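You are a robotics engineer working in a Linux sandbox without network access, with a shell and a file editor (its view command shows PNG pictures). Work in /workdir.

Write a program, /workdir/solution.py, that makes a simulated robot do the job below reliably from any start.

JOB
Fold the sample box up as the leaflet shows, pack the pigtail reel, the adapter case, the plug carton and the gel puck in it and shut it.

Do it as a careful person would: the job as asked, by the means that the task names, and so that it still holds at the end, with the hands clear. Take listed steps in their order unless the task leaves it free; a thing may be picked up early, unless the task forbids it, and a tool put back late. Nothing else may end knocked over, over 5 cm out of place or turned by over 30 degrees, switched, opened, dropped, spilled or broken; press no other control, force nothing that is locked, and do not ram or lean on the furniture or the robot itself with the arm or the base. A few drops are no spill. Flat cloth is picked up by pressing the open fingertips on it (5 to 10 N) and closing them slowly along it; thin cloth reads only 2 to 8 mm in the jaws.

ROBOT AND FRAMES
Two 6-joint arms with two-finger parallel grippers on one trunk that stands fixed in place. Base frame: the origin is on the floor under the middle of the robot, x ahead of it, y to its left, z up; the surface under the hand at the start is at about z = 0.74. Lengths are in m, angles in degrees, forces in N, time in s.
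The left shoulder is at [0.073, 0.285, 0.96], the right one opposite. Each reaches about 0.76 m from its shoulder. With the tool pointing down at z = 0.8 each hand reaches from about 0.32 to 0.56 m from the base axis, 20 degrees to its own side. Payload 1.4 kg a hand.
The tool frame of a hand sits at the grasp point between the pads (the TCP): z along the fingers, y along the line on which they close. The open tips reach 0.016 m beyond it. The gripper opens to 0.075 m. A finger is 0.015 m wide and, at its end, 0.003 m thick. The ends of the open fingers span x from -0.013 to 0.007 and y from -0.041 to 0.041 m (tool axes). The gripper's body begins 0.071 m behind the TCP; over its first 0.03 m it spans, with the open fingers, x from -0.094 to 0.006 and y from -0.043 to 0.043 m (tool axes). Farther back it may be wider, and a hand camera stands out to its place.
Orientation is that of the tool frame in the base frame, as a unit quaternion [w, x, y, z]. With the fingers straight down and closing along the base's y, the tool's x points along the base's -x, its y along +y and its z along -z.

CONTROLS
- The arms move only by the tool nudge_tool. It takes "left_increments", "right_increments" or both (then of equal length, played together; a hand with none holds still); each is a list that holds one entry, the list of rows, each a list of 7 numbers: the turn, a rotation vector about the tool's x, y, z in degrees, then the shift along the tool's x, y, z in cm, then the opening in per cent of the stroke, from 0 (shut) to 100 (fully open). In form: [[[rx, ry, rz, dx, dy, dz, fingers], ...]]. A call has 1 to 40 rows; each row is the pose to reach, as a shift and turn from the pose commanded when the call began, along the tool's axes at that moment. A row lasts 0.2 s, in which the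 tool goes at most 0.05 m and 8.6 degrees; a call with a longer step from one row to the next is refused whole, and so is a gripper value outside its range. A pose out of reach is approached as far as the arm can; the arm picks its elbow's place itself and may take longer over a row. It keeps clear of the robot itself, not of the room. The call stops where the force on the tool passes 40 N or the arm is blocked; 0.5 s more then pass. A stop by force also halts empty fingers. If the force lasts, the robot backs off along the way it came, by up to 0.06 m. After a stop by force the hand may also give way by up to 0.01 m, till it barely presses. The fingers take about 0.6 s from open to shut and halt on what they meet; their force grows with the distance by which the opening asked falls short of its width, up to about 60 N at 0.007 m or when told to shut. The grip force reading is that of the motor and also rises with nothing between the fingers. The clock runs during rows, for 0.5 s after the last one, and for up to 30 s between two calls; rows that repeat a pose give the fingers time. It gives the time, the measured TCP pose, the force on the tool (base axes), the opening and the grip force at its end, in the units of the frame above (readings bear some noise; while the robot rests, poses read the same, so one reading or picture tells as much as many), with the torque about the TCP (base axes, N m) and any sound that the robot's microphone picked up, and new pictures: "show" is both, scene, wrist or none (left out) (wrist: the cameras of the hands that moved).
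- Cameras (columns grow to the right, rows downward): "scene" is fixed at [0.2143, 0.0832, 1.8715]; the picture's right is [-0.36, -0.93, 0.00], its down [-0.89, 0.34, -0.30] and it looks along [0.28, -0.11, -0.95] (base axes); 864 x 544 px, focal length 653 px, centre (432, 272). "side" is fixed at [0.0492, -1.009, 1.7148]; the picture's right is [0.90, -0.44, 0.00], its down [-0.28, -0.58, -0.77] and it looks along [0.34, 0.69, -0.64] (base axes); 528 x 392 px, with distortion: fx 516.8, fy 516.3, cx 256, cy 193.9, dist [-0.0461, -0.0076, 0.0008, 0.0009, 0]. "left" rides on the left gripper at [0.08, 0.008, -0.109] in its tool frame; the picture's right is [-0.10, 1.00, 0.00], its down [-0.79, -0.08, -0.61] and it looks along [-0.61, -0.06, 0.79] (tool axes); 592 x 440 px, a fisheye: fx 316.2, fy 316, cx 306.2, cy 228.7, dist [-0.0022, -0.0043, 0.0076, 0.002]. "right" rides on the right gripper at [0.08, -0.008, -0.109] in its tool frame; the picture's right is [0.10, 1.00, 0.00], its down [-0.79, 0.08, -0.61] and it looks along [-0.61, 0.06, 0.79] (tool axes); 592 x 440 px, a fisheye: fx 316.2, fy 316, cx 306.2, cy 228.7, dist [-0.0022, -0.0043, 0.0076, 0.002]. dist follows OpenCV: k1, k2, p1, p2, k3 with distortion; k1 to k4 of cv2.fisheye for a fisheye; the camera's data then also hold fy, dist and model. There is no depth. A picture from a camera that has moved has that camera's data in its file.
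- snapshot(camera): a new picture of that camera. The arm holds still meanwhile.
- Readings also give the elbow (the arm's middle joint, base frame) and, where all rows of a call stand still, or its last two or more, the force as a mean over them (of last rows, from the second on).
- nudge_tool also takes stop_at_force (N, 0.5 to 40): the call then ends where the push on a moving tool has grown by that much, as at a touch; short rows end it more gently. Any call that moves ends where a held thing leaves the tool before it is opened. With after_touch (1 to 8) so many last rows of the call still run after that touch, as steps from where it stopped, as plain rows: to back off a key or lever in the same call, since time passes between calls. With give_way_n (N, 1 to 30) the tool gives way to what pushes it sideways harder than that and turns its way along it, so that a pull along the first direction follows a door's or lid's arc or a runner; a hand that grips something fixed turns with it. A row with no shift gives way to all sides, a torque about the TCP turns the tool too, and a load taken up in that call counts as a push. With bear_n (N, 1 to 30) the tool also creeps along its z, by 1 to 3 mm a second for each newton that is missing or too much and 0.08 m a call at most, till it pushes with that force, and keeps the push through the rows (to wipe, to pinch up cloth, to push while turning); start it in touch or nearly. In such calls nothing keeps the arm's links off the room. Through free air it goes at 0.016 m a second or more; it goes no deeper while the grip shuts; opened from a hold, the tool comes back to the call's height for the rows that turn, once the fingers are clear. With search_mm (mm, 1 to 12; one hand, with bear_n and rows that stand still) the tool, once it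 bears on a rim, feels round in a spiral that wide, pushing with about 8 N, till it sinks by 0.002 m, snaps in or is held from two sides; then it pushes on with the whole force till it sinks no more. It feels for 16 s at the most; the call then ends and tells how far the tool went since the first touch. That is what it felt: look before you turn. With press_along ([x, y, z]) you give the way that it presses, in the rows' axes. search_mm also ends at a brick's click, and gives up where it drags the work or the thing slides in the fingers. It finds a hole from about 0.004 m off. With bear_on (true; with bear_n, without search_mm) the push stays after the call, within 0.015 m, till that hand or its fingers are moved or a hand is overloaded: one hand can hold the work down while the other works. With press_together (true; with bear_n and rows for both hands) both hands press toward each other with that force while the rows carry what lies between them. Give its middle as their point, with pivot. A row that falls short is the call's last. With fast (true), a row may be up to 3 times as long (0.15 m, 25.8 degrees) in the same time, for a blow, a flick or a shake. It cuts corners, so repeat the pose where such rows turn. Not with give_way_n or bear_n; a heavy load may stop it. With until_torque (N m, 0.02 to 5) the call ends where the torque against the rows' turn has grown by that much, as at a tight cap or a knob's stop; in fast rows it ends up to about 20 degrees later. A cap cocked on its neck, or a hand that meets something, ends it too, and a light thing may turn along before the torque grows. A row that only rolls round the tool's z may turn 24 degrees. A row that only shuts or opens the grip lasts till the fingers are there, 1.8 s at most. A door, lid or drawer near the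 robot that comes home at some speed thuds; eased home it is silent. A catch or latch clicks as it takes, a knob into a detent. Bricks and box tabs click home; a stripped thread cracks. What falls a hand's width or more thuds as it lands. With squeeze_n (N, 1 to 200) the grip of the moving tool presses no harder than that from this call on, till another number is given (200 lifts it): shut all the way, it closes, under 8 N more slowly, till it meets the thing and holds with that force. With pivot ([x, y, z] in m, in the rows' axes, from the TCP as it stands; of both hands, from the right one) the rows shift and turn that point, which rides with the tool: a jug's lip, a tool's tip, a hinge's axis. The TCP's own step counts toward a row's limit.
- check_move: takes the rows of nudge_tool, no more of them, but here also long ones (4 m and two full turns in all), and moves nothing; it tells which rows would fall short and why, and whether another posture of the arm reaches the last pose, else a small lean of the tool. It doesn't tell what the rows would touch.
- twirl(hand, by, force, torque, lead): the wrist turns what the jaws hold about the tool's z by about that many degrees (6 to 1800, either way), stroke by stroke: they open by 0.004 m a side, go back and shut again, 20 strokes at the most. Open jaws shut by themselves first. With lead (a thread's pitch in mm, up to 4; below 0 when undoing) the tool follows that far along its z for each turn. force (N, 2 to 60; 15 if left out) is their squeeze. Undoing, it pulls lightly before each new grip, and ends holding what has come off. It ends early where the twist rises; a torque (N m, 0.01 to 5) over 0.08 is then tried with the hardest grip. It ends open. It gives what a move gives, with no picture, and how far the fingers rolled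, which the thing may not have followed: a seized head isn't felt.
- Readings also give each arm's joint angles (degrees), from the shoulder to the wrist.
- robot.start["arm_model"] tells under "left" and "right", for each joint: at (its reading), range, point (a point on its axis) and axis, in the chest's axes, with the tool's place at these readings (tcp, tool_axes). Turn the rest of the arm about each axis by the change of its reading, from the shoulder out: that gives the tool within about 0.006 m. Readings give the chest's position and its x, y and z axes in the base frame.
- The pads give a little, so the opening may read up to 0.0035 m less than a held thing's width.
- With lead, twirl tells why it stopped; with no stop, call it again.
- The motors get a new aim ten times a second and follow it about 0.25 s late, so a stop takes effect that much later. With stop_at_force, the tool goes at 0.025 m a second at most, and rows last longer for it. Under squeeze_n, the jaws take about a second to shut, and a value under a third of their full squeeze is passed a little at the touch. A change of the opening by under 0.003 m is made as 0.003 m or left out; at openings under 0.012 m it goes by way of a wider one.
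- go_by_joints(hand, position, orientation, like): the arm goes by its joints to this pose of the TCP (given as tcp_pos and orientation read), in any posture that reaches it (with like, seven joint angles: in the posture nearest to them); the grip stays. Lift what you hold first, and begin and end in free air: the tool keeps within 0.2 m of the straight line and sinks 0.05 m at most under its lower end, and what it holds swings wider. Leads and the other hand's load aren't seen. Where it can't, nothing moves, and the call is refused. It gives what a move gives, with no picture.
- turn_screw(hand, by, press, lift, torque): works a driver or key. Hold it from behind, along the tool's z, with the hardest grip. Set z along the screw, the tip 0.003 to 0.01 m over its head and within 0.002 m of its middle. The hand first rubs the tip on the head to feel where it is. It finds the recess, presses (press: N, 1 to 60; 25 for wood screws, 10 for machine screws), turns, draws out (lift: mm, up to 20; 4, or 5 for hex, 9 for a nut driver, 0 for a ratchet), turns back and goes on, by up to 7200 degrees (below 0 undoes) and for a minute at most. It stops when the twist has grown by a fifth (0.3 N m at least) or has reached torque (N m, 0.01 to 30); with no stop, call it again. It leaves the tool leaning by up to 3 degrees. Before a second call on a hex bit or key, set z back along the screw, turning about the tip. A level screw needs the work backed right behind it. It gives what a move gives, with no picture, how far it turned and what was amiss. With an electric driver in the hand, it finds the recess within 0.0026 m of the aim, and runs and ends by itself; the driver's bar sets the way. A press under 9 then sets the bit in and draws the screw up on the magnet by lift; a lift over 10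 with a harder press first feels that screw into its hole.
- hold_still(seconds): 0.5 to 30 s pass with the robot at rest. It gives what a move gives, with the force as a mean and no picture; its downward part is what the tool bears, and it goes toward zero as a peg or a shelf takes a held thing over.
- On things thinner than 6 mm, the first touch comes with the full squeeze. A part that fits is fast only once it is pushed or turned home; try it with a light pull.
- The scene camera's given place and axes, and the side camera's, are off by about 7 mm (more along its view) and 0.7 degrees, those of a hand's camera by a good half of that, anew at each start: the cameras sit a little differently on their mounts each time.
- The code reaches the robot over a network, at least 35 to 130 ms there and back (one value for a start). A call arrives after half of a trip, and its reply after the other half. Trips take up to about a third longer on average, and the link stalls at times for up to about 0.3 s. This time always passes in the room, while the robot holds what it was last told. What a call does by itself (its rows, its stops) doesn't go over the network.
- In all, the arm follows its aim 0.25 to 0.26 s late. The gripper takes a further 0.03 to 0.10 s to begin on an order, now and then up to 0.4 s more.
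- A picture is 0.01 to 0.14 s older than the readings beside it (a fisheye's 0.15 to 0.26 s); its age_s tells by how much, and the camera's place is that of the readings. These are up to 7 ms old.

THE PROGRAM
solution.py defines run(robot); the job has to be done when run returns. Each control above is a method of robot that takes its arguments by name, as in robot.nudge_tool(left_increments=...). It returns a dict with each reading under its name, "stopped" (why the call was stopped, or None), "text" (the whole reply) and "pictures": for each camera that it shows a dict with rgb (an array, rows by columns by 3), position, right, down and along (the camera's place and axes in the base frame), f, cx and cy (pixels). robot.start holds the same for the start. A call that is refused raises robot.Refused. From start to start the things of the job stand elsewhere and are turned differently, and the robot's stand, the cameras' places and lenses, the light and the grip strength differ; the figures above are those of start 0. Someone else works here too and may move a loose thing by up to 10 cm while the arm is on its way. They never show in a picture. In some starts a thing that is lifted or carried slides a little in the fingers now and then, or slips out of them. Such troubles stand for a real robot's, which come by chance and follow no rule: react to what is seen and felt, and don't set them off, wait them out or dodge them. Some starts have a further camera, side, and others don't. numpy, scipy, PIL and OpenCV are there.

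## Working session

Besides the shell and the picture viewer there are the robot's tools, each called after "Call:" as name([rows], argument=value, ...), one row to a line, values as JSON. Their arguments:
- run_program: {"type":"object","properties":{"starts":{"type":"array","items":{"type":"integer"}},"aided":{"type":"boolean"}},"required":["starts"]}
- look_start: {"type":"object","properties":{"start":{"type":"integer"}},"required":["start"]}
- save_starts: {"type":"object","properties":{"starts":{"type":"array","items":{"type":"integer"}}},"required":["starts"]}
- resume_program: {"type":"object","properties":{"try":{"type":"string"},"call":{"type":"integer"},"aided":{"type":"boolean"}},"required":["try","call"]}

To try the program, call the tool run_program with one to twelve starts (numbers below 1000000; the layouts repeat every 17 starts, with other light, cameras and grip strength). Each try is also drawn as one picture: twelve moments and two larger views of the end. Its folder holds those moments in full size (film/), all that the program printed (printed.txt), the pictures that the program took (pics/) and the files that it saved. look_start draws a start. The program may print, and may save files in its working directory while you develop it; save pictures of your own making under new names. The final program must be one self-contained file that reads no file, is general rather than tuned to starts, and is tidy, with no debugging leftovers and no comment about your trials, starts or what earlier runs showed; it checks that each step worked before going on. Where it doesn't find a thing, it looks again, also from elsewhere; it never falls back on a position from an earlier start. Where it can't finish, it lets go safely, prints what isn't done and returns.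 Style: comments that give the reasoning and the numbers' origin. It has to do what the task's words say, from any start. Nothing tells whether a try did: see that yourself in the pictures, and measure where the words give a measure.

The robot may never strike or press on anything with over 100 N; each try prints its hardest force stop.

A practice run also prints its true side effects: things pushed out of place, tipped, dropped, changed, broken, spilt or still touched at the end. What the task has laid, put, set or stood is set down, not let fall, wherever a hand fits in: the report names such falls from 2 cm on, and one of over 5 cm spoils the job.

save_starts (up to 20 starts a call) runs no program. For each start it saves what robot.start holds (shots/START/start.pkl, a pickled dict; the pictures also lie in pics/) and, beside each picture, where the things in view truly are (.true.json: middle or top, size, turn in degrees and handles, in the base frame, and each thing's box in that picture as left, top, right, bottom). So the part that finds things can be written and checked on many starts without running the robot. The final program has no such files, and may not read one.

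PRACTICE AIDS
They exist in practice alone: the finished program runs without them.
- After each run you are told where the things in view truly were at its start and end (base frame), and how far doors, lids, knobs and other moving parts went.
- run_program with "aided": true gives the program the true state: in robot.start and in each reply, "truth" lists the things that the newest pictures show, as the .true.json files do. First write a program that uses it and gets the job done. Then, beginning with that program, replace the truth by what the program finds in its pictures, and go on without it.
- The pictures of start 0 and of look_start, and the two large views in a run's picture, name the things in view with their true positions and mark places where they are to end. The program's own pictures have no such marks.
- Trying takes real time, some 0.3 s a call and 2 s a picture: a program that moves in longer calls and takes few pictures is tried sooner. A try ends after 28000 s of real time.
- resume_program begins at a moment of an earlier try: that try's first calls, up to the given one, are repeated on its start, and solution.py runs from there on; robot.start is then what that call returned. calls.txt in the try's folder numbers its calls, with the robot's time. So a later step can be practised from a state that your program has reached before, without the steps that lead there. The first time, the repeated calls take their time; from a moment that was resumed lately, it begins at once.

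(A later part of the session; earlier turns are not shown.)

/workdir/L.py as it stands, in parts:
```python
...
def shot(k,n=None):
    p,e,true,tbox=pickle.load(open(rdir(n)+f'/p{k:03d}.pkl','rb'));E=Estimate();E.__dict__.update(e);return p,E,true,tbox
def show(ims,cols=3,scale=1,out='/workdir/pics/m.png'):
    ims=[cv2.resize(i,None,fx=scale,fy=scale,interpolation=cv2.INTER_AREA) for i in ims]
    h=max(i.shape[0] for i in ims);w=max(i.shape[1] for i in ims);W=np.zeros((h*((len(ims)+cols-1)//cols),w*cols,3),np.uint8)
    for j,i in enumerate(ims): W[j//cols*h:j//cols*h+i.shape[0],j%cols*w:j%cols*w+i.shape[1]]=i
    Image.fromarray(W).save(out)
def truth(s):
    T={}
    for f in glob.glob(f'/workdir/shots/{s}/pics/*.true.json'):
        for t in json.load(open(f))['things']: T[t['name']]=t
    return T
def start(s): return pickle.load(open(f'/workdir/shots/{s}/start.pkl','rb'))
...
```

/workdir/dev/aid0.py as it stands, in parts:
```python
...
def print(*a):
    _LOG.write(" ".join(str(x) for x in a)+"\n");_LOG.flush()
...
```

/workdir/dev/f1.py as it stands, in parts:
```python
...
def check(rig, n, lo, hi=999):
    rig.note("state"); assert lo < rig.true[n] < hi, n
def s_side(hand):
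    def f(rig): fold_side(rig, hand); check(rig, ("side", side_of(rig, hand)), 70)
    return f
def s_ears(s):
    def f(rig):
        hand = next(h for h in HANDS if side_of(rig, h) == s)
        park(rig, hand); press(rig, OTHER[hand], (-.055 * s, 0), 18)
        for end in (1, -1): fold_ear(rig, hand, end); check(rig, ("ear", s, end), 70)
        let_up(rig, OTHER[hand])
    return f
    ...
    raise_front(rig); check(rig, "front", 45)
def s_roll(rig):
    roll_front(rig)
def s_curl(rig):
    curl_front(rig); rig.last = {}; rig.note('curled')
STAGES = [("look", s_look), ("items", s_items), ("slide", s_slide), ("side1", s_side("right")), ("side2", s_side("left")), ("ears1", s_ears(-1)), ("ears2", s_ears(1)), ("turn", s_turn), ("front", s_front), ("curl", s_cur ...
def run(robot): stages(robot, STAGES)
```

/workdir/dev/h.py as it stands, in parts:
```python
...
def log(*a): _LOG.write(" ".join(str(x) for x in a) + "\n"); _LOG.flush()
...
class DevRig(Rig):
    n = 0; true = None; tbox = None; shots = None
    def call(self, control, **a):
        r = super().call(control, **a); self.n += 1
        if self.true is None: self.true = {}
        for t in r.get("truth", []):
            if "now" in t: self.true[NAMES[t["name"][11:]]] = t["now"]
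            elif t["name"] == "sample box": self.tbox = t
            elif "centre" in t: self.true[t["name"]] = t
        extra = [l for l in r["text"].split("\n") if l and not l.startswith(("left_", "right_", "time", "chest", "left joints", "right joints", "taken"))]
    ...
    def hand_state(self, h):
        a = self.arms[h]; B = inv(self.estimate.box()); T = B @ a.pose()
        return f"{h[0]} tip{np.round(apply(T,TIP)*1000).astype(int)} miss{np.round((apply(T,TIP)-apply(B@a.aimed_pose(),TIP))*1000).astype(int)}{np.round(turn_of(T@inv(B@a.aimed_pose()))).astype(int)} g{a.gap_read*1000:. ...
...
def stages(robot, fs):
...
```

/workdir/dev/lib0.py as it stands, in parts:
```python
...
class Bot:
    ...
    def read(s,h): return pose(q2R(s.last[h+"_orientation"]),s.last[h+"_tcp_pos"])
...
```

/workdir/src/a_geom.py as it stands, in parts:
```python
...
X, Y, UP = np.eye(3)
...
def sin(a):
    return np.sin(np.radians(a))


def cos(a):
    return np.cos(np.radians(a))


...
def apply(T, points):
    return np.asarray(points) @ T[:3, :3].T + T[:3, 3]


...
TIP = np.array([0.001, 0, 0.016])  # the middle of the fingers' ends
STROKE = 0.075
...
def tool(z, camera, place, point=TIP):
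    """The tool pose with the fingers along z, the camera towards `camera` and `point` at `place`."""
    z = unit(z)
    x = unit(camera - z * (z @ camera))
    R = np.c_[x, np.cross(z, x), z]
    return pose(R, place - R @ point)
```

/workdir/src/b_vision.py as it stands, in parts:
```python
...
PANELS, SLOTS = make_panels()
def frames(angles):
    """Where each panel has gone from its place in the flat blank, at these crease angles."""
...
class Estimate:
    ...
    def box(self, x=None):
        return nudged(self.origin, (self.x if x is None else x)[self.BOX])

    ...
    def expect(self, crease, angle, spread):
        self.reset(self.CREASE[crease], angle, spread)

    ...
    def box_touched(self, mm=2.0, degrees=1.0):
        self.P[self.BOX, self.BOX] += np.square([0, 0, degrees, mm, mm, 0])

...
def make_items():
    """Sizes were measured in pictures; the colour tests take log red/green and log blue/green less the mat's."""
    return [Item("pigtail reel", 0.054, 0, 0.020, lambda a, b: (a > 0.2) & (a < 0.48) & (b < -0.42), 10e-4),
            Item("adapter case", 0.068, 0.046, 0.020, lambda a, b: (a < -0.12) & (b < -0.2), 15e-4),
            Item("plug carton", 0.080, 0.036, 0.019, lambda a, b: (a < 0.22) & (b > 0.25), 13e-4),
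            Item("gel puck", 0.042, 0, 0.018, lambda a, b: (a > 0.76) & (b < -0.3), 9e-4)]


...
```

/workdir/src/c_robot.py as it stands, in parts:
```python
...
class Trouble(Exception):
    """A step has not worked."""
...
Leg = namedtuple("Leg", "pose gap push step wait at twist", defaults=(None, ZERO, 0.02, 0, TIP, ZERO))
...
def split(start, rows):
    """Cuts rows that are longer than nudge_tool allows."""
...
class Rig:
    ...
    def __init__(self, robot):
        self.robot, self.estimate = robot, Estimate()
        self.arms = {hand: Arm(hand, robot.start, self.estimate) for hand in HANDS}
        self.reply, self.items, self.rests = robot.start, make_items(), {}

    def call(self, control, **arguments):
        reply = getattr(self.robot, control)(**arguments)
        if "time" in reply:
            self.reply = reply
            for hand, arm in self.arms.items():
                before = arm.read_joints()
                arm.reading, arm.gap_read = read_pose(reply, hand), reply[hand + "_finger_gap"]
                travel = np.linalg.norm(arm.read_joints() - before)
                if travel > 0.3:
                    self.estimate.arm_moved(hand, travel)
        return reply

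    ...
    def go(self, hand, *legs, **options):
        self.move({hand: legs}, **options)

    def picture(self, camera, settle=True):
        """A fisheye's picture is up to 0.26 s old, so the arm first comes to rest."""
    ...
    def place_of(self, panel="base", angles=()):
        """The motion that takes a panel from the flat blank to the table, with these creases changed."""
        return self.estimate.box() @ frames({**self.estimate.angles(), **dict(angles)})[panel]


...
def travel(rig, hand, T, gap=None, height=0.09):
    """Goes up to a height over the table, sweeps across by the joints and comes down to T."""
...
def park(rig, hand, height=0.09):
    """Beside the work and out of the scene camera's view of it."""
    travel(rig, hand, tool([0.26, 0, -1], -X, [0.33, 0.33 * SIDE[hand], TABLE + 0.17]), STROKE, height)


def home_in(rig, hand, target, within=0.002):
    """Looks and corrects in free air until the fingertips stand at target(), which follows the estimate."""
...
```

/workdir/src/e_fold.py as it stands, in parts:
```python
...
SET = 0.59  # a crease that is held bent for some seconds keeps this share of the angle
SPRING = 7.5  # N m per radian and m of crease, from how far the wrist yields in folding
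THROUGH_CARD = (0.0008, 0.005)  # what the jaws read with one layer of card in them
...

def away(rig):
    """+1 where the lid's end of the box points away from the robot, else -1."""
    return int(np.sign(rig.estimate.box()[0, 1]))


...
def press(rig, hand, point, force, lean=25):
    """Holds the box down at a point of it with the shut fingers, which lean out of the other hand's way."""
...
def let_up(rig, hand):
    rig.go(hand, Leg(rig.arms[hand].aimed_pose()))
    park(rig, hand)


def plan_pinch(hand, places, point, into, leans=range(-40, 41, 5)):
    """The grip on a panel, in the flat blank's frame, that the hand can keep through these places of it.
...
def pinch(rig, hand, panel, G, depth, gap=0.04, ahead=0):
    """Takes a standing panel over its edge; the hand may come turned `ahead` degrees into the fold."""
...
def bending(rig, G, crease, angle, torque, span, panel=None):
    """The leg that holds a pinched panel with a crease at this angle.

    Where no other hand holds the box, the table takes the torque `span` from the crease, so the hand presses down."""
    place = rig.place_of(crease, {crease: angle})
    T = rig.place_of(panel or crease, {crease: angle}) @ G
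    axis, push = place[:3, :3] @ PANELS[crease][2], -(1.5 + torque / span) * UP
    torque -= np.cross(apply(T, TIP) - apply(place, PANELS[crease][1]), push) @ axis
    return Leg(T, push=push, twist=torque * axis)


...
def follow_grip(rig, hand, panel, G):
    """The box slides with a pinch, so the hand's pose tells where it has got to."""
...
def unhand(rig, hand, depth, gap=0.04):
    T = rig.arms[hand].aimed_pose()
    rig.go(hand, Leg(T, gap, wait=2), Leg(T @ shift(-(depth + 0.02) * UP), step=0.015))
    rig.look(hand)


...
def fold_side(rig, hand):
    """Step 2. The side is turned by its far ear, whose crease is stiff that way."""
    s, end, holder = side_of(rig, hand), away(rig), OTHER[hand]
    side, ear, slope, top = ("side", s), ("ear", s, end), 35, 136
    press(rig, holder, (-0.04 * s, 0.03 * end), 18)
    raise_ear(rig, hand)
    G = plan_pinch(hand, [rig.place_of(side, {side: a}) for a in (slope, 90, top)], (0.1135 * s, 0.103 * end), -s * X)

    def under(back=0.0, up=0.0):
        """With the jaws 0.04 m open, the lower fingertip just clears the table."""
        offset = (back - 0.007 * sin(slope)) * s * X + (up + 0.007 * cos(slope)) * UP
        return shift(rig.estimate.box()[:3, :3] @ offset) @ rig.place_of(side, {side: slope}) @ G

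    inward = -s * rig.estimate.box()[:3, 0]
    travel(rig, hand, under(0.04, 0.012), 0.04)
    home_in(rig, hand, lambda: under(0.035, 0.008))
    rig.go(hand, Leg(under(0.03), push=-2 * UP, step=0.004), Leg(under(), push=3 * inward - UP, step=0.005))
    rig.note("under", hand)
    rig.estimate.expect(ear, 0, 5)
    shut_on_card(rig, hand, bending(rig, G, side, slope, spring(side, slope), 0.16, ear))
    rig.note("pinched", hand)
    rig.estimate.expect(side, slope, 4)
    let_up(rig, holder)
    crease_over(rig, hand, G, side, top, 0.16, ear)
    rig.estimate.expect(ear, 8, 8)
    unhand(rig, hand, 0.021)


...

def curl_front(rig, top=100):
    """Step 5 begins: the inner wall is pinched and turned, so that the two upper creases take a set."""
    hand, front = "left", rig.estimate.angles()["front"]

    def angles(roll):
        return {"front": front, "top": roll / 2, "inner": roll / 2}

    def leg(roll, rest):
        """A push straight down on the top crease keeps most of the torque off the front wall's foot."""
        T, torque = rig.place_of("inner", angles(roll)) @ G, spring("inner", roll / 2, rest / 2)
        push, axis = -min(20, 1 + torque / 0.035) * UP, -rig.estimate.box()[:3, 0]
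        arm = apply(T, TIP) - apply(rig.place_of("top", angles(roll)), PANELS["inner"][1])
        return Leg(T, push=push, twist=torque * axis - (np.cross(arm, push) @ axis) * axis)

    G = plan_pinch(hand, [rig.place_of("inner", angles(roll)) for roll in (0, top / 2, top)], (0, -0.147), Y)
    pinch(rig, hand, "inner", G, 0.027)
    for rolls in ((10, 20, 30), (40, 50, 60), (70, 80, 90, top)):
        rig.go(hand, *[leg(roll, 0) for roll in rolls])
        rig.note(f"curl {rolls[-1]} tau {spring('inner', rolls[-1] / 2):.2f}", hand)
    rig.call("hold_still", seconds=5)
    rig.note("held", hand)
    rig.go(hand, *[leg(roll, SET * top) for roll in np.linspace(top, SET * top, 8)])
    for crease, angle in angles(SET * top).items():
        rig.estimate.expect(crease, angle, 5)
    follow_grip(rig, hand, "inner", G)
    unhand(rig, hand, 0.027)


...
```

```bash
cd /workdir && ls runs/041_start8 | grep pkl | tr '\n' ' '; python3 -c "
exec(open('L.py').read())
show([shot(k,41)[0]['rgb'][100:440,100:500] for k in (383,386,398)],3,1.2)"
```

```text
ck_click.pkl p377.pkl p380.pkl p383.pkl p386.pkl p389.pkl p392.pkl p395.pkl p398.pkl p401.pkl 
```

View /workdir/pics/m.png

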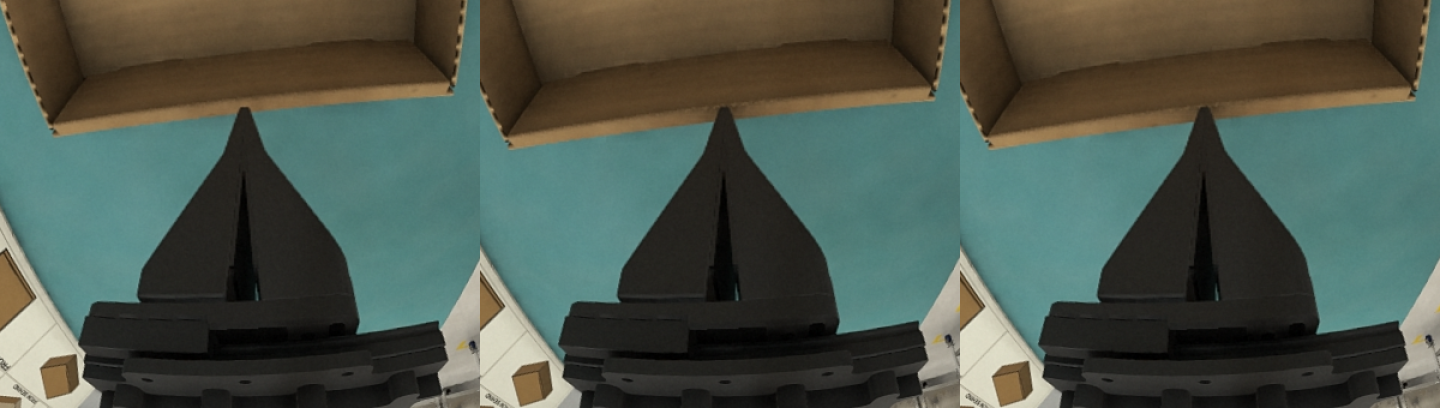

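```bash
cd /workdir && cat >> dev/f2.py <<'EOF'
def note(rig, hand, m): rig.call("hold_still", seconds=.5); rig.picture(hand, False); log(m, rig.hand_state(hand), [rig.true[c] for c in C + (("side", 1), ("ear", 1, -1))], rig.tbox["centre"])
def s_click(rig):
    hand = "left"; B = rig.estimate.box()
    def leg(z, gap, down, tilt=0, **more): return Leg(B @ tool(Y * sin(tilt) - UP * cos(tilt), X, np.array([0, -.073, z])), gap, -down * UP, step=.006, **more)
    rig.go(hand, leg(.032, .03, 0, wait=2)); note(rig, hand, "up")
    rig.go(hand, leg(.032, 0, 0, wait=8), squeeze_n=10, sliding=True); note(rig, hand, "light")
    for z, f in ((.03, 10), (.028, 16), (.026, 22)):
        rig.go(hand, leg(z, 0, f, wait=3), sliding=True); note(rig, hand, f)
    for n in (7, 5, 3):
        rig.go(hand, leg(.024, 0, 8, wait=8), squeeze_n=n, sliding=True); note(rig, hand, ("n", n))
    rig.go(hand, leg(.024, .03, 0, wait=4), sliding=True); note(rig, hand, "open")
def run(robot): stages(robot, [("roll", None), ("click", s_click)])
EOF
./mk f2
```

```text
(no output)
```

Call:
resume_program(try="040_start8", call=373, aided=true)

```text
start 8: the program ran to its end; ended at 571 s after 28 calls; force stops 0; side effects: wb box is still touched; picture: runs/042_start8/film.png
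truly, at the start (base frame, m): sample box middle [0.405, -0.031, 0.741], turned -89.0 degrees; pigtail reel middle [0.48, 0.312, 0.75], turned 4.0 degrees; sample box inside top [0.406, -0.031, 0.743], turned -89.0 degrees; adapter case middle [0.579, -0.227, 0.75], turned -121.0 degrees; plug carton middle [0.269, 0.209, 0.749], turned -17.0 degrees; gel puck middle [0.45, -0.275, 0.749], turned 174.0 degrees; sample box left front ear middle [0.302, 0.082, 0.741], turned to -0.0 degrees (shut 90.0, open 0.0); sample box left side middle [0.403, 0.083, 0.741], turned to 0.0 degrees (shut 90.0, open 0.0); sample box front wall middle [0.305, -0.032, 0.741], turned to -0.0 degrees (shut 90.0, open 0.0); sample box wall top middle [0.279, -0.032, 0.741], turned to -0.0 degrees (shut 90.0, open 0.0); sample box inner wall middle [0.254, -0.032, 0.741], turned to 0.0 degrees (shut 90.0, open 0.0); sample box left back ear middle [0.502, 0.084, 0.741], turned to 0.0 degrees (shut 90.0, open 0.0); sample box back wall middle [0.504, -0.03, 0.741], turned to -0.0 degrees (shut 90.0, open 0.0); sample box right front ear middle [0.304, -0.146, 0.741], turned to -0.0 degrees (shut 90.0, open 0.0); sample box left lid wing middle [0.6, 0.076, 0.741], turned to 0.0 degrees (shut 90.0, open 0.0); sample box right side middle [0.406, -0.145, 0.741], turned to 0.0 degrees (shut 90.0, open 0.0)
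truly, at the end (base frame, m): sample box middle [0.391, 0.028, 0.741], turned 180.0 degrees; pigtail reel middle [0.355, 0.446, 0.75], turned 17.0 degrees; sample box inside top [0.391, 0.026, 0.743], turned 180.0 degrees; adapter case middle [0.453, -0.444, 0.75], turned 179.0 degrees; plug carton middle [0.461, 0.48, 0.749], turned 0.0 degrees; gel puck middle [0.366, -0.446, 0.749], turned 83.0 degrees; sample box front wall middle [0.391, 0.104, 0.764], turned to 89.4 degrees (shut 90.0, open 0.0); sample box inner wall middle [0.391, 0.097, 0.765], turned to 97.4 degrees (shut 90.0, open 0.0); sample box wall top middle [0.391, 0.101, 0.787], turned to 81.6 degrees (shut 90.0, open 0.0); sample box back wall middle [0.391, -0.072, 0.741], turned to 0.0 degrees (shut 90.0, open 0.0); sample box right front ear middle [0.328, 0.101, 0.765], turned to 89.6 degrees (shut 90.0, open 0.0); sample box right back ear middle [0.324, -0.049, 0.764], turned to 81.8 degrees (shut 90.0, open 0.0); sample box left back ear middle [0.458, -0.049, 0.764], turned to 81.4 degrees (shut 90.0, open 0.0); sample box right side middle [0.299, 0.028, 0.764], turned to 88.7 degrees (shut 90.0, open 0.0); sample box left side middle [0.483, 0.028, 0.764], turned to 88.7 degrees (shut 90.0, open 0.0); sample box lid middle [0.391, -0.166, 0.742], turned to -0.0 degrees (shut 90.0, open 0.0)
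truly, parts that move: sample box left front ear turns from 90 (shut) to 0 (open) degrees: -0 at the start, -0 to -0 on the way, -0 at the end; sample box left side turns from 90 (shut) to 0 (open) degrees: 0 at the start, 0 to 88.7 on the way, 88.7 at the end; sample box front wall turns from 90 (shut) to 0 (open) degrees: -0 at the start, -0 to 90 on the way, 89.4 at the end; sample box wall top turns from 90 (shut) to 0 (open) degrees: -0 at the start, -0 to 82.4 on the way, 81.6 at the end; sample box inner wall turns from 90 (shut) to 0 (open) degrees: 0 at the start, 0 to 110.7 on the way, 97.4 at the end; sample box left back ear turns from 90 (shut) to 0 (open) degrees: 0 at the start, 0 to 81.4 on the way, 81.4 at the end; sample box back wall turns from 90 (shut) to 0 (open) degrees: -0 at the start, -0 to 0.1 on the way, 0 at the end; sample box right front ear turns from 90 (shut) to 0 (open) degrees: -0 at the start, -0 to 89.6 on the way, 89.6 at the end
```

```bash
cd /workdir && ./lg | cut -c1-300
```

```text
up l tip[  2 -73  29] miss[ 2  0 -3][1 0 0] g30.0/0 F[ 1 -1 -1] [89.7, 69.8, 108.1, 88.3, 89.6] [0.391, 0.028, 0.741]
light l tip[  3 -73  30] miss[ 3  0 -2][1 0 0] g9.0/15 F[1 0 0] [90.0, 69.0, 110.6, 88.2, 89.6] [0.391, 0.028, 0.742]
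10 l tip[  2 -73  28] miss[ 2  0 -2][1 0 0] g9.0/12 F[ 0  0 10] [89.9, 70.0, 109.7, 88.3, 89.6] [0.391, 0.028, 0.741]
[383] !! None ['heard: click, click']
16 l tip[  3 -73  25] miss[ 3  0 -3][0 0 0] g9.5/14 F[ 0  1 16] [89.6, 81.0, 99.4, 88.7, 89.6] [0.391, 0.028, 0.741]
22 l tip[  3 -73   2] miss[  3   0 -24][0 0 0] g9.2/11 F[ 0  0 11] [89.5, 82.4, 98.1, 88.7, 89.6] [0.391, 0.028, 0.741]
('n', 7) l tip[  4 -74   4] miss[  4  -1 -20][0 0 0] g9.2/10 F[1 0 2] [89.5, 82.4, 98.1, 88.7, 89.6] [0.391, 0.028, 0.741]
('n', 5) l tip[  4 -74   4] miss[  4  -1 -20][0 0 0] g9.2/10 F[1 0 1] [89.5, 82.4, 98.1, 88.7, 89.6] [0.391, 0.028, 0.741]
('n', 3) l tip[  3 -73   4] miss[  3   0 -20][0 0 0] g9.2/7 F[1 0 3] [89.5, 82.4, 98.1, 88.7, 89.6] [0.391, 0.028, 0.741]
open l tip[  9 -76   6] miss[  9  -3 -18][ 0 -2  0] g30.2/0 F[ 1  0 -2] [89.4, 81.6, 97.4, 88.7, 89.6] [0.391, 0.028, 0.741]
=== mark click call 401 t=570
```

```bash
cd /workdir && cat > t.py <<'EOF'
exec(open('L.py').read())
p,E,true,tb=shot(383,41)
M=p['mount']
def ray(u,v):
    a,b=(u-p['cx'])/p['f'],(v-p['cy'])/p['fy']; t=np.hypot(a,b)
    return M[:3,:3]@np.array([np.sin(t)*a/t,np.sin(t)*b/t,np.cos(t)])
g=p['rgb'].astype(int).sum(2)
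for v in range(192,400,12):
    r=np.flatnonzero(g[v,150:470]<175)+150
    out=[]
    for u in (r.min(),r.max()+1):
        d=ray(u,v+.5); t=(0.006-M[0,3])/d[0]; out.append(((M[:3,3]+t*d)*1000).round(1)[1:])
    print(v,out)
EOF
python3 t.py; grep -n "hands" -i /dev/null; python3 - <<'EOF'
exec(open('/workdir/L.py').read())
p=start(8)['pictures']
import glob
ims=[np.array(Image.open(f))[...,:3] for f in sorted(glob.glob('/workdir/runs/039_start8/film/*'))[-1:]]
q=shot(354,39)[0]['rgb'] if 0 else shot(357,39)[0]['rgb']
show([cv2.resize(shot(373,34)[0]['rgb'][60:330,20:260],None,fx=2.5,fy=2.5,interpolation=cv2.INTER_CUBIC),cv2.resize(shot(392,35)[0]['rgb'][170:440,0:240],None,fx=2.5,fy=2.5,interpolation=cv2.INTER_CUBIC)],2,1,'/workdir/pics/m.png') if 0 else None
EOF
```

```text
192 [array([-82.4,  28.9]), array([ 2.3, 12.3])]
204 [array([-3.5,  3.7]), array([3.9, 2.6])]
216 [array([-4.8, -4.6]), array([ 5.3, -6. ])]
228 [array([ -6.4, -12.1]), array([  7.2, -13.8])]
240 [array([ -8.9, -18.7]), array([ 10.4, -21. ])]
252 [array([-11.6, -24.8]), array([ 13. , -27.4])]
264 [array([-13.8, -30.5]), array([ 15.3, -33.4])]
276 [array([-16.1, -35.8]), array([ 17.8, -38.9])]
288 [array([-18.1, -40.8]), array([ 20.1, -44.1])]
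300 [array([-20.2, -45.6]), array([ 21.7, -48.9])]
312 [array([-21.9, -50.1]), array([ 23.3, -53.4])]
324 [array([-23.6, -54.4]), array([ 23.4, -57.4])]
336 [array([-23.7, -58.5]), array([ 23.5, -61.3])]
348 [array([-23.3, -62.5]), array([ 23.7, -65. ])]
360 [array([-34.3, -66.8]), array([ 23.6, -68.5])]
372 [array([-35.2, -70.7]), array([ 39.6, -74.9])]
384 [array([-35.1, -74.4]), array([ 40. , -78.3])]
396 [array([-35.4, -77.9]), array([ 39.1, -81.4])]
```

```bash
cd /workdir && for r in 027 028 029 030; do grep -E "held:|pinched:|down:|ear up|under" runs/${r}_start8/log.txt | cut -c1-190; done; python3 - <<'EOF'
exec(open('/workdir/L.py').read())
EOF
```

```text
[79] ear up: r tip[103  87  39] miss[-8  5 -3][1 1 0] g45.6/3 F[4 6 1] box 0.393 -0.052 0 y-92 t0 e[-4 -3  0]-1 S+=5/-0 E++=46/-0
[93] under: r tip[118 106  13] miss[ 9  3 -1][ 0 -1 -1] g26.0/0 F[ 5 -1  5] box 0.393 -0.052 0 y-92 t0 e[-5 -1  0]-1 E++=22/23
[95] pinched: r tip[118 109  15] miss[9 6 0][ 0  0 -2] g2.1/60 F[1 2 6] box 0.394 -0.051 0 y-92 t0 e[-6 -2  0]-1 S+=33/-0 E++=-2/0
[100] held: r tip[ 75 105  19] miss[0 2 3][ 1 -2  1] g2.1/61 F[0 0 8] box 0.391 -0.059 1 y-91 t0 e[-3  6 -1]-2 S+=137/35 E+-=-4/0
[122] ear up: l tip[-80  67  37] miss[ 31 -16  -6][-3 -4 -2] g46.2/1 F[0 4 0] box 0.389 -0.057 0 y-94 t0 e[-4 -3  0]-1 S+=80/79 E++=6/8 S-=2/-0 E-+=92/0
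[137] under: l tip[-133  113   14] miss[-24  10   0][1 1 4] g24.8/0 F[-7 -2  4] box 0.389 -0.057 0 y-94 t0 e[-4 -2  0]-1 S+=80/79 E++=6/7 S-=6/-0 E-+=37/24
[130] ear up: l tip[-105   90   36] miss[ 4 -2  0][0 0 0] g45.1/2 F[-3  5  1] box 0.389 -0.057 0 y-94 t0 e[-4 -3  0]-1 S+=80/79 E++=6/8 S-=4/-0 E-+=50/0
[145] under: l tip[-108  105   21] miss[-3  2  1][1 0 0] g40.7/1 F[-5 -1  3] box 0.389 -0.057 0 y-94 t0 e[-4 -4  0]-1 S+=80/79 E++=6/7 S-=4/-0 E-+=37/28
[147] pinched: l tip[-115  109   14] miss[-6  6  0][1 1 2] g2.1/60 F[ 1 -1  5] box 0.388 -0.058 0 y-94 t0 e[-3 -3  0]-1 S+=80/79 E++=6/7 S-=35/-0
[152] held: l tip[-74 104  20] miss[1 1 3][ 1  2 -1] g2.1/60 F[-1  1  8] box 0.384 -0.057 1 y-94 t0 e[ 1 -4 -1]-1 S+=80/79 E++=6/7 S-=137/35 E--=-4/0
[175] pinched: l tip[-93  96  18] miss[-1 -7 -5][-1  0  0] g2.1/60 F[-1 -4  0] box 0.382 -0.059 0 y-93 t0 e[-4 -2  0]-1 S+=80/79 E++=6/7 S-=79/80 E-+=7/7
[178] held: l tip[-80  55  21] miss[-3  5 -5][ 1  1 -1] g2.1/60 F[ 1  2 -3] box 0.382 -0.059 0 y-93 t0 e[-4 -2  0]-1 S+=80/79 E++=6/7 S-=80/80 E-+=141/7
[175] pinched: l tip[-90  97  20] miss[ 1 -6 -4][-1  0  0] g2.1/60 F[-1 -2  1] box 0.382 -0.059 0 y-93 t0 e[-5 -2  0]-1 S+=80/79 E++=6/7 S-=79/80 E-+=8/8
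[178] held: l tip[-80  55  23] miss[-3  4 -4][ 1  1 -1] g2.1/59 F[ 1  2 -1] box 0.382 -0.059 0 y-93 t0 e[-5 -2  0]-1 S+=80/79 E++=6/7 S-=80/80 E-+=141/8
[189] pinched: l tip[-76 -98  26] miss[ 1 -2  0][0 0 0] g2.1/60 F[-1 -4  5] box 0.382 -0.059 0 y-93 t0 e[-3 -1  0]-1 S+=80/79 E++=6/7 S-=80/79 E--=39/40 E-+=82/83
[192] held: l tip[-76 -50  26] miss[ 1  1 -1][0 0 2] g2.1/60 F[-2 -1  2] box 0.382 -0.059 0 y-93 t0 e[-3 -1  0]-1 S+=80/79 E++=6/7 S-=79/79 E--=141/40 E-+=82/83
[214] pinched: r tip[ 92 100  21] miss[ 0 -2 -3][-1  1  0] g2.1/56 F[ 1 -2  0] box 0.382 -0.058 0 y-93 t0 e[-4 -2  0]-1 S+=78/79 E++=7/7 S-=79/79 E--=82/85 E-+=82/83
[217] held: r tip[78 51 26] miss[ 0  1 -1][1 0 1] g2.1/57 F[ 1 -1 -3] box 0.383 -0.059 0 y-93 t0 e[-5 -1  0]-1 S+=78/79 E++=141/7 S-=79/79 E--=82/85 E-+=82/83
[231] pinched: r tip[ 78 -95  28] miss[1 1 0][1 0 0] g2.1/60 F[ 2 -3  0] box 0.384 -0.060 0 y-92 t0 e[-7 -1  0]-1 S+=78/79 E+-=40/40 E++=82/83 S-=79/79 E--=82/83 E-+=82/83
[234] held: r tip[ 80 -50  27] miss[4 0 0][-1  0 -2] g2.1/60 F[ 1  0 -1] box 0.383 -0.061 0 y-93 t0 e[-6  0  0]-0 S+=78/79 E+-=140/40 E++=82/83 S-=78/79 E--=82/83 E-+=82/83
[270] pinched: l tip[  9 -90 100] miss[-1  2 -4][-1  1  0] g2.3/61 F[-1 -2  0] box 0.390 0.013 73 y-179 t13 e[ -1  15 -73]-1 front=2/0 S+=80/78 E+-=82/83 E++=82/84 S-=79/77 E--=82/83 E-+=82/
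[274] down: l tip[  10 -107   14] miss[ 2 -2 -4][-1  0  0] g2.5/60 F[ 3 -2  8] box 0.389 0.028 1 y-178 t0 e[ 0  0 -1]-2 front=27/0 top=4/0 S+=80/78 E+-=82/83 E++=82/84 S-=79/77 E--=82/83 E-+
[277] held: l tip[  9 -75  35] miss[1 0 2][-1  0  0] g2.3/60 F[ 1  0 10] box 0.389 0.028 0 y-178 t0 e[0 0 0]-2 front=92/30 top=4/0 S+=78/78 E+-=96/83 E++=82/84 S-=78/77 E--=96/83 E-+=82/83
```

```bash
cd /workdir && python3 - <<'EOF'
s=open('src/e_fold.py').read()
old=s[s.index("SPRING = 7.5"):s.index("def away(rig)")]
new='''YIELD = 1.3  # N m per m of crease: the torque at which the card sets, from the wrist's readings
THROUGH_CARD = (0.0008, 0.005)  # what the jaws read with one layer of card in them


def spring(panel, angle, rest=0):
    """The torque that holds a crease at this angle. A new one yields at 14 degrees, an old one where it was bent to."""
    _, _, axis, outline = PANELS[panel]
    return YIELD * np.ptp(outline @ axis[:2]) * np.clip((angle - rest) / max(14, rest / SET - rest), 0, 1)


'''
s=s.replace(old,new).replace("-(1.5 + torque / span) * UP","-(2.5 + torque / span) * UP").replace("(\"ear\", s, end), 35, 136","(\"ear\", s, end), 35, 139")
s=s[:s.index("def curl_front")]+'''def curl_front(rig):
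    """Step 5 begins. Of two creases in a row only one ever yields, since it grows softer as it does.

    The fingertips lie on the narrow top strip, so that the top crease is the one; the grip is light, so
    that a card taken too deep slides out as far as it must."""
    hand, top = "left", 92

    def angles(roll):
        return {"front": np.interp(roll, (0, 20), (51, 45)), "top": roll}

    def leg(roll, torque):
        """A push straight down on the top crease keeps that torque off the front wall's foot."""
        T = rig.place_of("inner", angles(roll)) @ G
        push, axis = -(1 + 20 * torque) * UP, -rig.estimate.box()[:3, 0]
        arm = apply(T, TIP) - apply(rig.place_of("top", angles(roll)), PANELS["top"][1])
        return Leg(T, push=push, twist=(torque - np.cross(arm, push) @ axis) * axis)

    G = plan_pinch(hand, [rig.place_of("inner", angles(roll)) for roll in (0, top / 2, top)],
                   (0, -0.1225), Y, range(-20, 21, 5))
    pinch(rig, hand, "front", G, 0.052)
    rig.go(hand, *[leg(roll, spring("top", roll)) for roll in np.linspace(10, top, 8)], squeeze_n=25, sliding=True)
    rig.call("hold_still", seconds=4)
    rig.note("held", hand)
    rig.go(hand, *[leg(roll, spring("top", roll, SET * top)) for roll in np.linspace(top, SET * top, 6)], sliding=True)
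    for crease, angle in angles(SET * top).items():
        rig.estimate.expect(crease, angle, 5)
    follow_grip(rig, hand, "inner", G)
    unhand(rig, hand, 0.052)


def astride_front(rig, tilt, width, height, push=(0, 0), front=90, clear=0.0, **more):
    """The left hand's leg with its outer fingertip on the front wall, at a height over the wall's foot.

    The hand leans out by `tilt`, the other fingertip is `width` away, and they push inward and upward."""
    B, z = rig.estimate.box(), Y * sin(tilt) - UP * cos(tilt)
    outer = apply(frames({"front": front})["front"], [0, -0.0765 - height, -clear])
    T = B @ tool(z, X, outer + width / 2 * np.cross(X, z))
    return Leg(T, width, B[:3, :3] @ np.array([0, *push]), 0.008)._replace(**more)


# Tilt, width, height and push that keep the outer fingertip in one place and the inner one 33 mm down the
# inner wall, while first the top crease and then the inner one fold over the ears. The pushes are the creases' own.
ROLL = ((56, STROKE, 0.025, (7, -1)), (55, 0.056, 0.024, (6, -1)), (45, 0.054, 0.023, (4, -4)),
        (33, 0.049, 0.022, (3, -6)), (23, 0.044, 0.021, (2, -8)), (13, 0.04, 0.018, (2, -9)),
        (4, 0.033, 0.015, (3, -7)), (-2, 0.026, 0.014, (4, -3)))


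def roll_front(rig):
    """Step 5. With the jaws wide open, clear of the inner wall's edge, one finger first stands the front wall up."""
    def before():
        return astride_front(rig, 56, STROKE, 0.034, front=40, clear=0.012).pose

    park(rig, "left")
    press(rig, "right", (0, 0.06), 22, 35)
    travel(rig, "left", before(), STROKE, 0.11)
    home_in(rig, "left", before, 0.004)
    rig.go("left", astride_front(rig, 56, STROKE, 0.034, (3, 2), front=60),
           *[astride_front(rig, *stage, wait=2) for stage in ROLL], sliding=True, squeeze_n=25)
    rig.note("rolled", "left")


def seat_tabs(rig):
    """Step 5 ends. The tabs scrape over the base to their slots and click in when the wall is drawn down.

    A finger that drags down on the wall would jam the tabs on the way, so the hand rolls to lift it instead."""
    def squeeze(tilt, width, height, force, down=1, wait=4):
        leg = astride_front(rig, tilt, width, height, (2, -down), gap=0, wait=wait)
        rig.go("left", leg, sliding=True, squeeze_n=force)

    clicks = rig.clicks
    for height in (0.014, 0.022, 0.028):
        squeeze(2, 0.018, height, 40)
        squeeze(6, 0.012, height, 40)
        squeeze(6, 0.01, height, 200, wait=8)
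        squeeze(-2, 0.01, height, 30)
        rig.note("squeezed", "left")
        for down in (1, 11, 16, 20, 24):
            squeeze(0, 0.01, height, 10, down, 3)
            if rig.clicks >= clicks + 2:
                break
        rig.note(f"dragged {down}", "left")
        rig.go("left", astride_front(rig, 0, 0.01, 0.012, gap=0), astride_front(rig, 0, 0.01, 0.012, gap=0.03, wait=2),
               sliding=True)
        if rig.clicks >= clicks + 2:
            break
    else:
        raise Trouble("the tabs haven't clicked into their slots")
    for crease, angle in {"front": 89.5, "top": 82, "inner": 98}.items():
        rig.estimate.expect(crease, angle, 1)
    for s in (-1, 1):
        rig.estimate.expect(("side", s), 89, 1)
        rig.estimate.expect(("ear", s, -1), 90, 1)
    rig.estimate.box_touched()
'''
open('src/e_fold.py','w').write(s)
s=open('src/c_robot.py').read()
s=s.replace("self.reply, self.items, self.rests = robot.start, make_items(), {}","self.reply, self.items, self.rests, self.clicks = robot.start, make_items(), {}, 0")
s=s.replace("            self.reply = reply\n","            self.reply = reply\n            self.clicks += sum(line.count(\"click\") for line in reply[\"text\"].splitlines() if line.startswith(\"heard\"))\n")
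open('src/c_robot.py','w').write(s)
s=open('dev/f1.py').read()
s=s[:s.index("def s_roll")]+'''def s_curl(rig):
    curl_front(rig); check(rig, "top", 40)
def s_roll(rig):
    roll_front(rig); seat_tabs(rig); let_up(rig, "right"); rig.last = {}; rig.note("rolled", "left")
STAGES = [("look", s_look), ("items", s_items), ("slide", s_slide), ("side1", s_side("right")), ("side2", s_side("left")), ("ears1", s_ears(-1)), ("ears2", s_ears(1)), ("turn", s_turn), ("front", s_front), ("curl", s_curl), ("roll", s_roll)]
def run(robot): stages(robot, STAGES)
'''
open('dev/f1.py','w').write(s)
s=open('dev/h.py').read()
s=s.replace("n = 0; true = None;","n = 0; clicks = 0; true = None;")
open('dev/h.py','w').write(s)
EOF
cat > lgs <<'EOF'
#!/bin/bash
# lgs N : logs of the last N runs, without looks
for d in $(ls -d /workdir/runs/*|tail -$1); do echo "##### $d"; grep -v " look " $d/log.txt | grep -E "${2:-.}" | cut -c1-${3:-200}; done
EOF
chmod +x lgs; ./mk f1; python3 -c "
exec(open('L.py').read())
for s in range(17):
    T=truth(s); b=T['sample box']; print(s,b['centre'][:2],b['yaw'],[(k.split()[1],v['centre'][:2]) for k,v in T.items() if not k.startswith('sample')])
"
```

```text
0 [0.453, -0.206] 54.0 [('reel', [0.546, 0.096]), ('case', [0.531, -0.444]), ('carton', [0.378, 0.171]), ('puck', [0.674, -0.26])]
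1 [0.436, -0.007] -73.0 [('reel', [0.51, 0.22]), ('case', [0.564, -0.189]), ('carton', [0.364, 0.269]), ('puck', [0.501, -0.315])]
2 [0.425, -0.085] -99.0 [('reel', [0.402, 0.245]), ('case', [0.569, -0.292]), ('carton', [0.317, 0.146]), ('puck', [0.415, -0.313])]
3 [0.437, -0.002] -111.0 [('reel', [0.441, 0.243]), ('case', [0.431, -0.383]), ('carton', [0.508, 0.404]), ('puck', [0.651, -0.26])]
4 [0.464, -0.121] 71.0 [('reel', [0.425, 0.242]), ('case', [0.39, -0.46]), ('carton', [0.351, 0.105]), ('puck', [0.233, -0.296])]
5 [0.412, 0.194] -144.0 [('reel', [0.535, 0.427]), ('case', [0.53, -0.156]), ('carton', [0.399, 0.443]), ('puck', [0.505, -0.258])]
6 [0.4, 0.058] -121.0 [('reel', [0.659, 0.159]), ('case', [0.545, -0.333]), ('carton', [0.336, 0.41]), ('puck', [0.447, -0.267])]
7 [0.366, -0.05] -63.0 [('reel', [0.508, 0.291]), ('case', [0.547, -0.228]), ('carton', [0.42, 0.207]), ('puck', [0.293, -0.284])]
8 [0.405, -0.031] -89.0 [('reel', [0.48, 0.312]), ('case', [0.579, -0.227]), ('carton', [0.269, 0.209]), ('puck', [0.45, -0.275])]
9 [0.351, 0.04] -78.0 [('reel', [0.475, 0.397]), ('case', [0.529, -0.187]), ('carton', [0.283, 0.239]), ('puck', [0.443, -0.237])]
10 [0.474, -0.088] -123.0 [('reel', [0.55, 0.108]), ('case', [0.482, -0.345]), ('carton', [0.45, 0.196]), ('puck', [0.401, -0.351])]
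11 [0.44, -0.085] -111.0 [('reel', [0.314, 0.136]), ('case', [0.422, -0.494]), ('carton', [0.476, 0.098]), ('puck', [0.513, -0.327])]
12 [0.371, -0.143] -65.0 [('reel', [0.397, 0.168]), ('case', [0.528, -0.331]), ('carton', [0.349, 0.071]), ('puck', [0.45, -0.312])]
13 [0.339, -0.072] -90.0 [('reel', [0.511, 0.26]), ('case', [0.432, -0.279]), ('carton', [0.254, 0.15]), ('puck', [0.231, -0.272])]
14 [0.5, 0.054] 88.0 [('reel', [0.454, 0.324]), ('case', [0.388, -0.256]), ('carton', [0.338, 0.27]), ('puck', [0.49, -0.141])]
15 [0.439, -0.009] -107.0 [('reel', [0.535, 0.178]), ('case', [0.479, -0.255]), ('carton', [0.419, 0.188]), ('puck', [0.347, -0.304])]
16 [0.437, 0.063] -79.0 [('reel', [0.584, 0.304]), ('case', [0.445, -0.138]), ('carton', [0.314, 0.245]), ('puck', [0.682, -0.114])]
```

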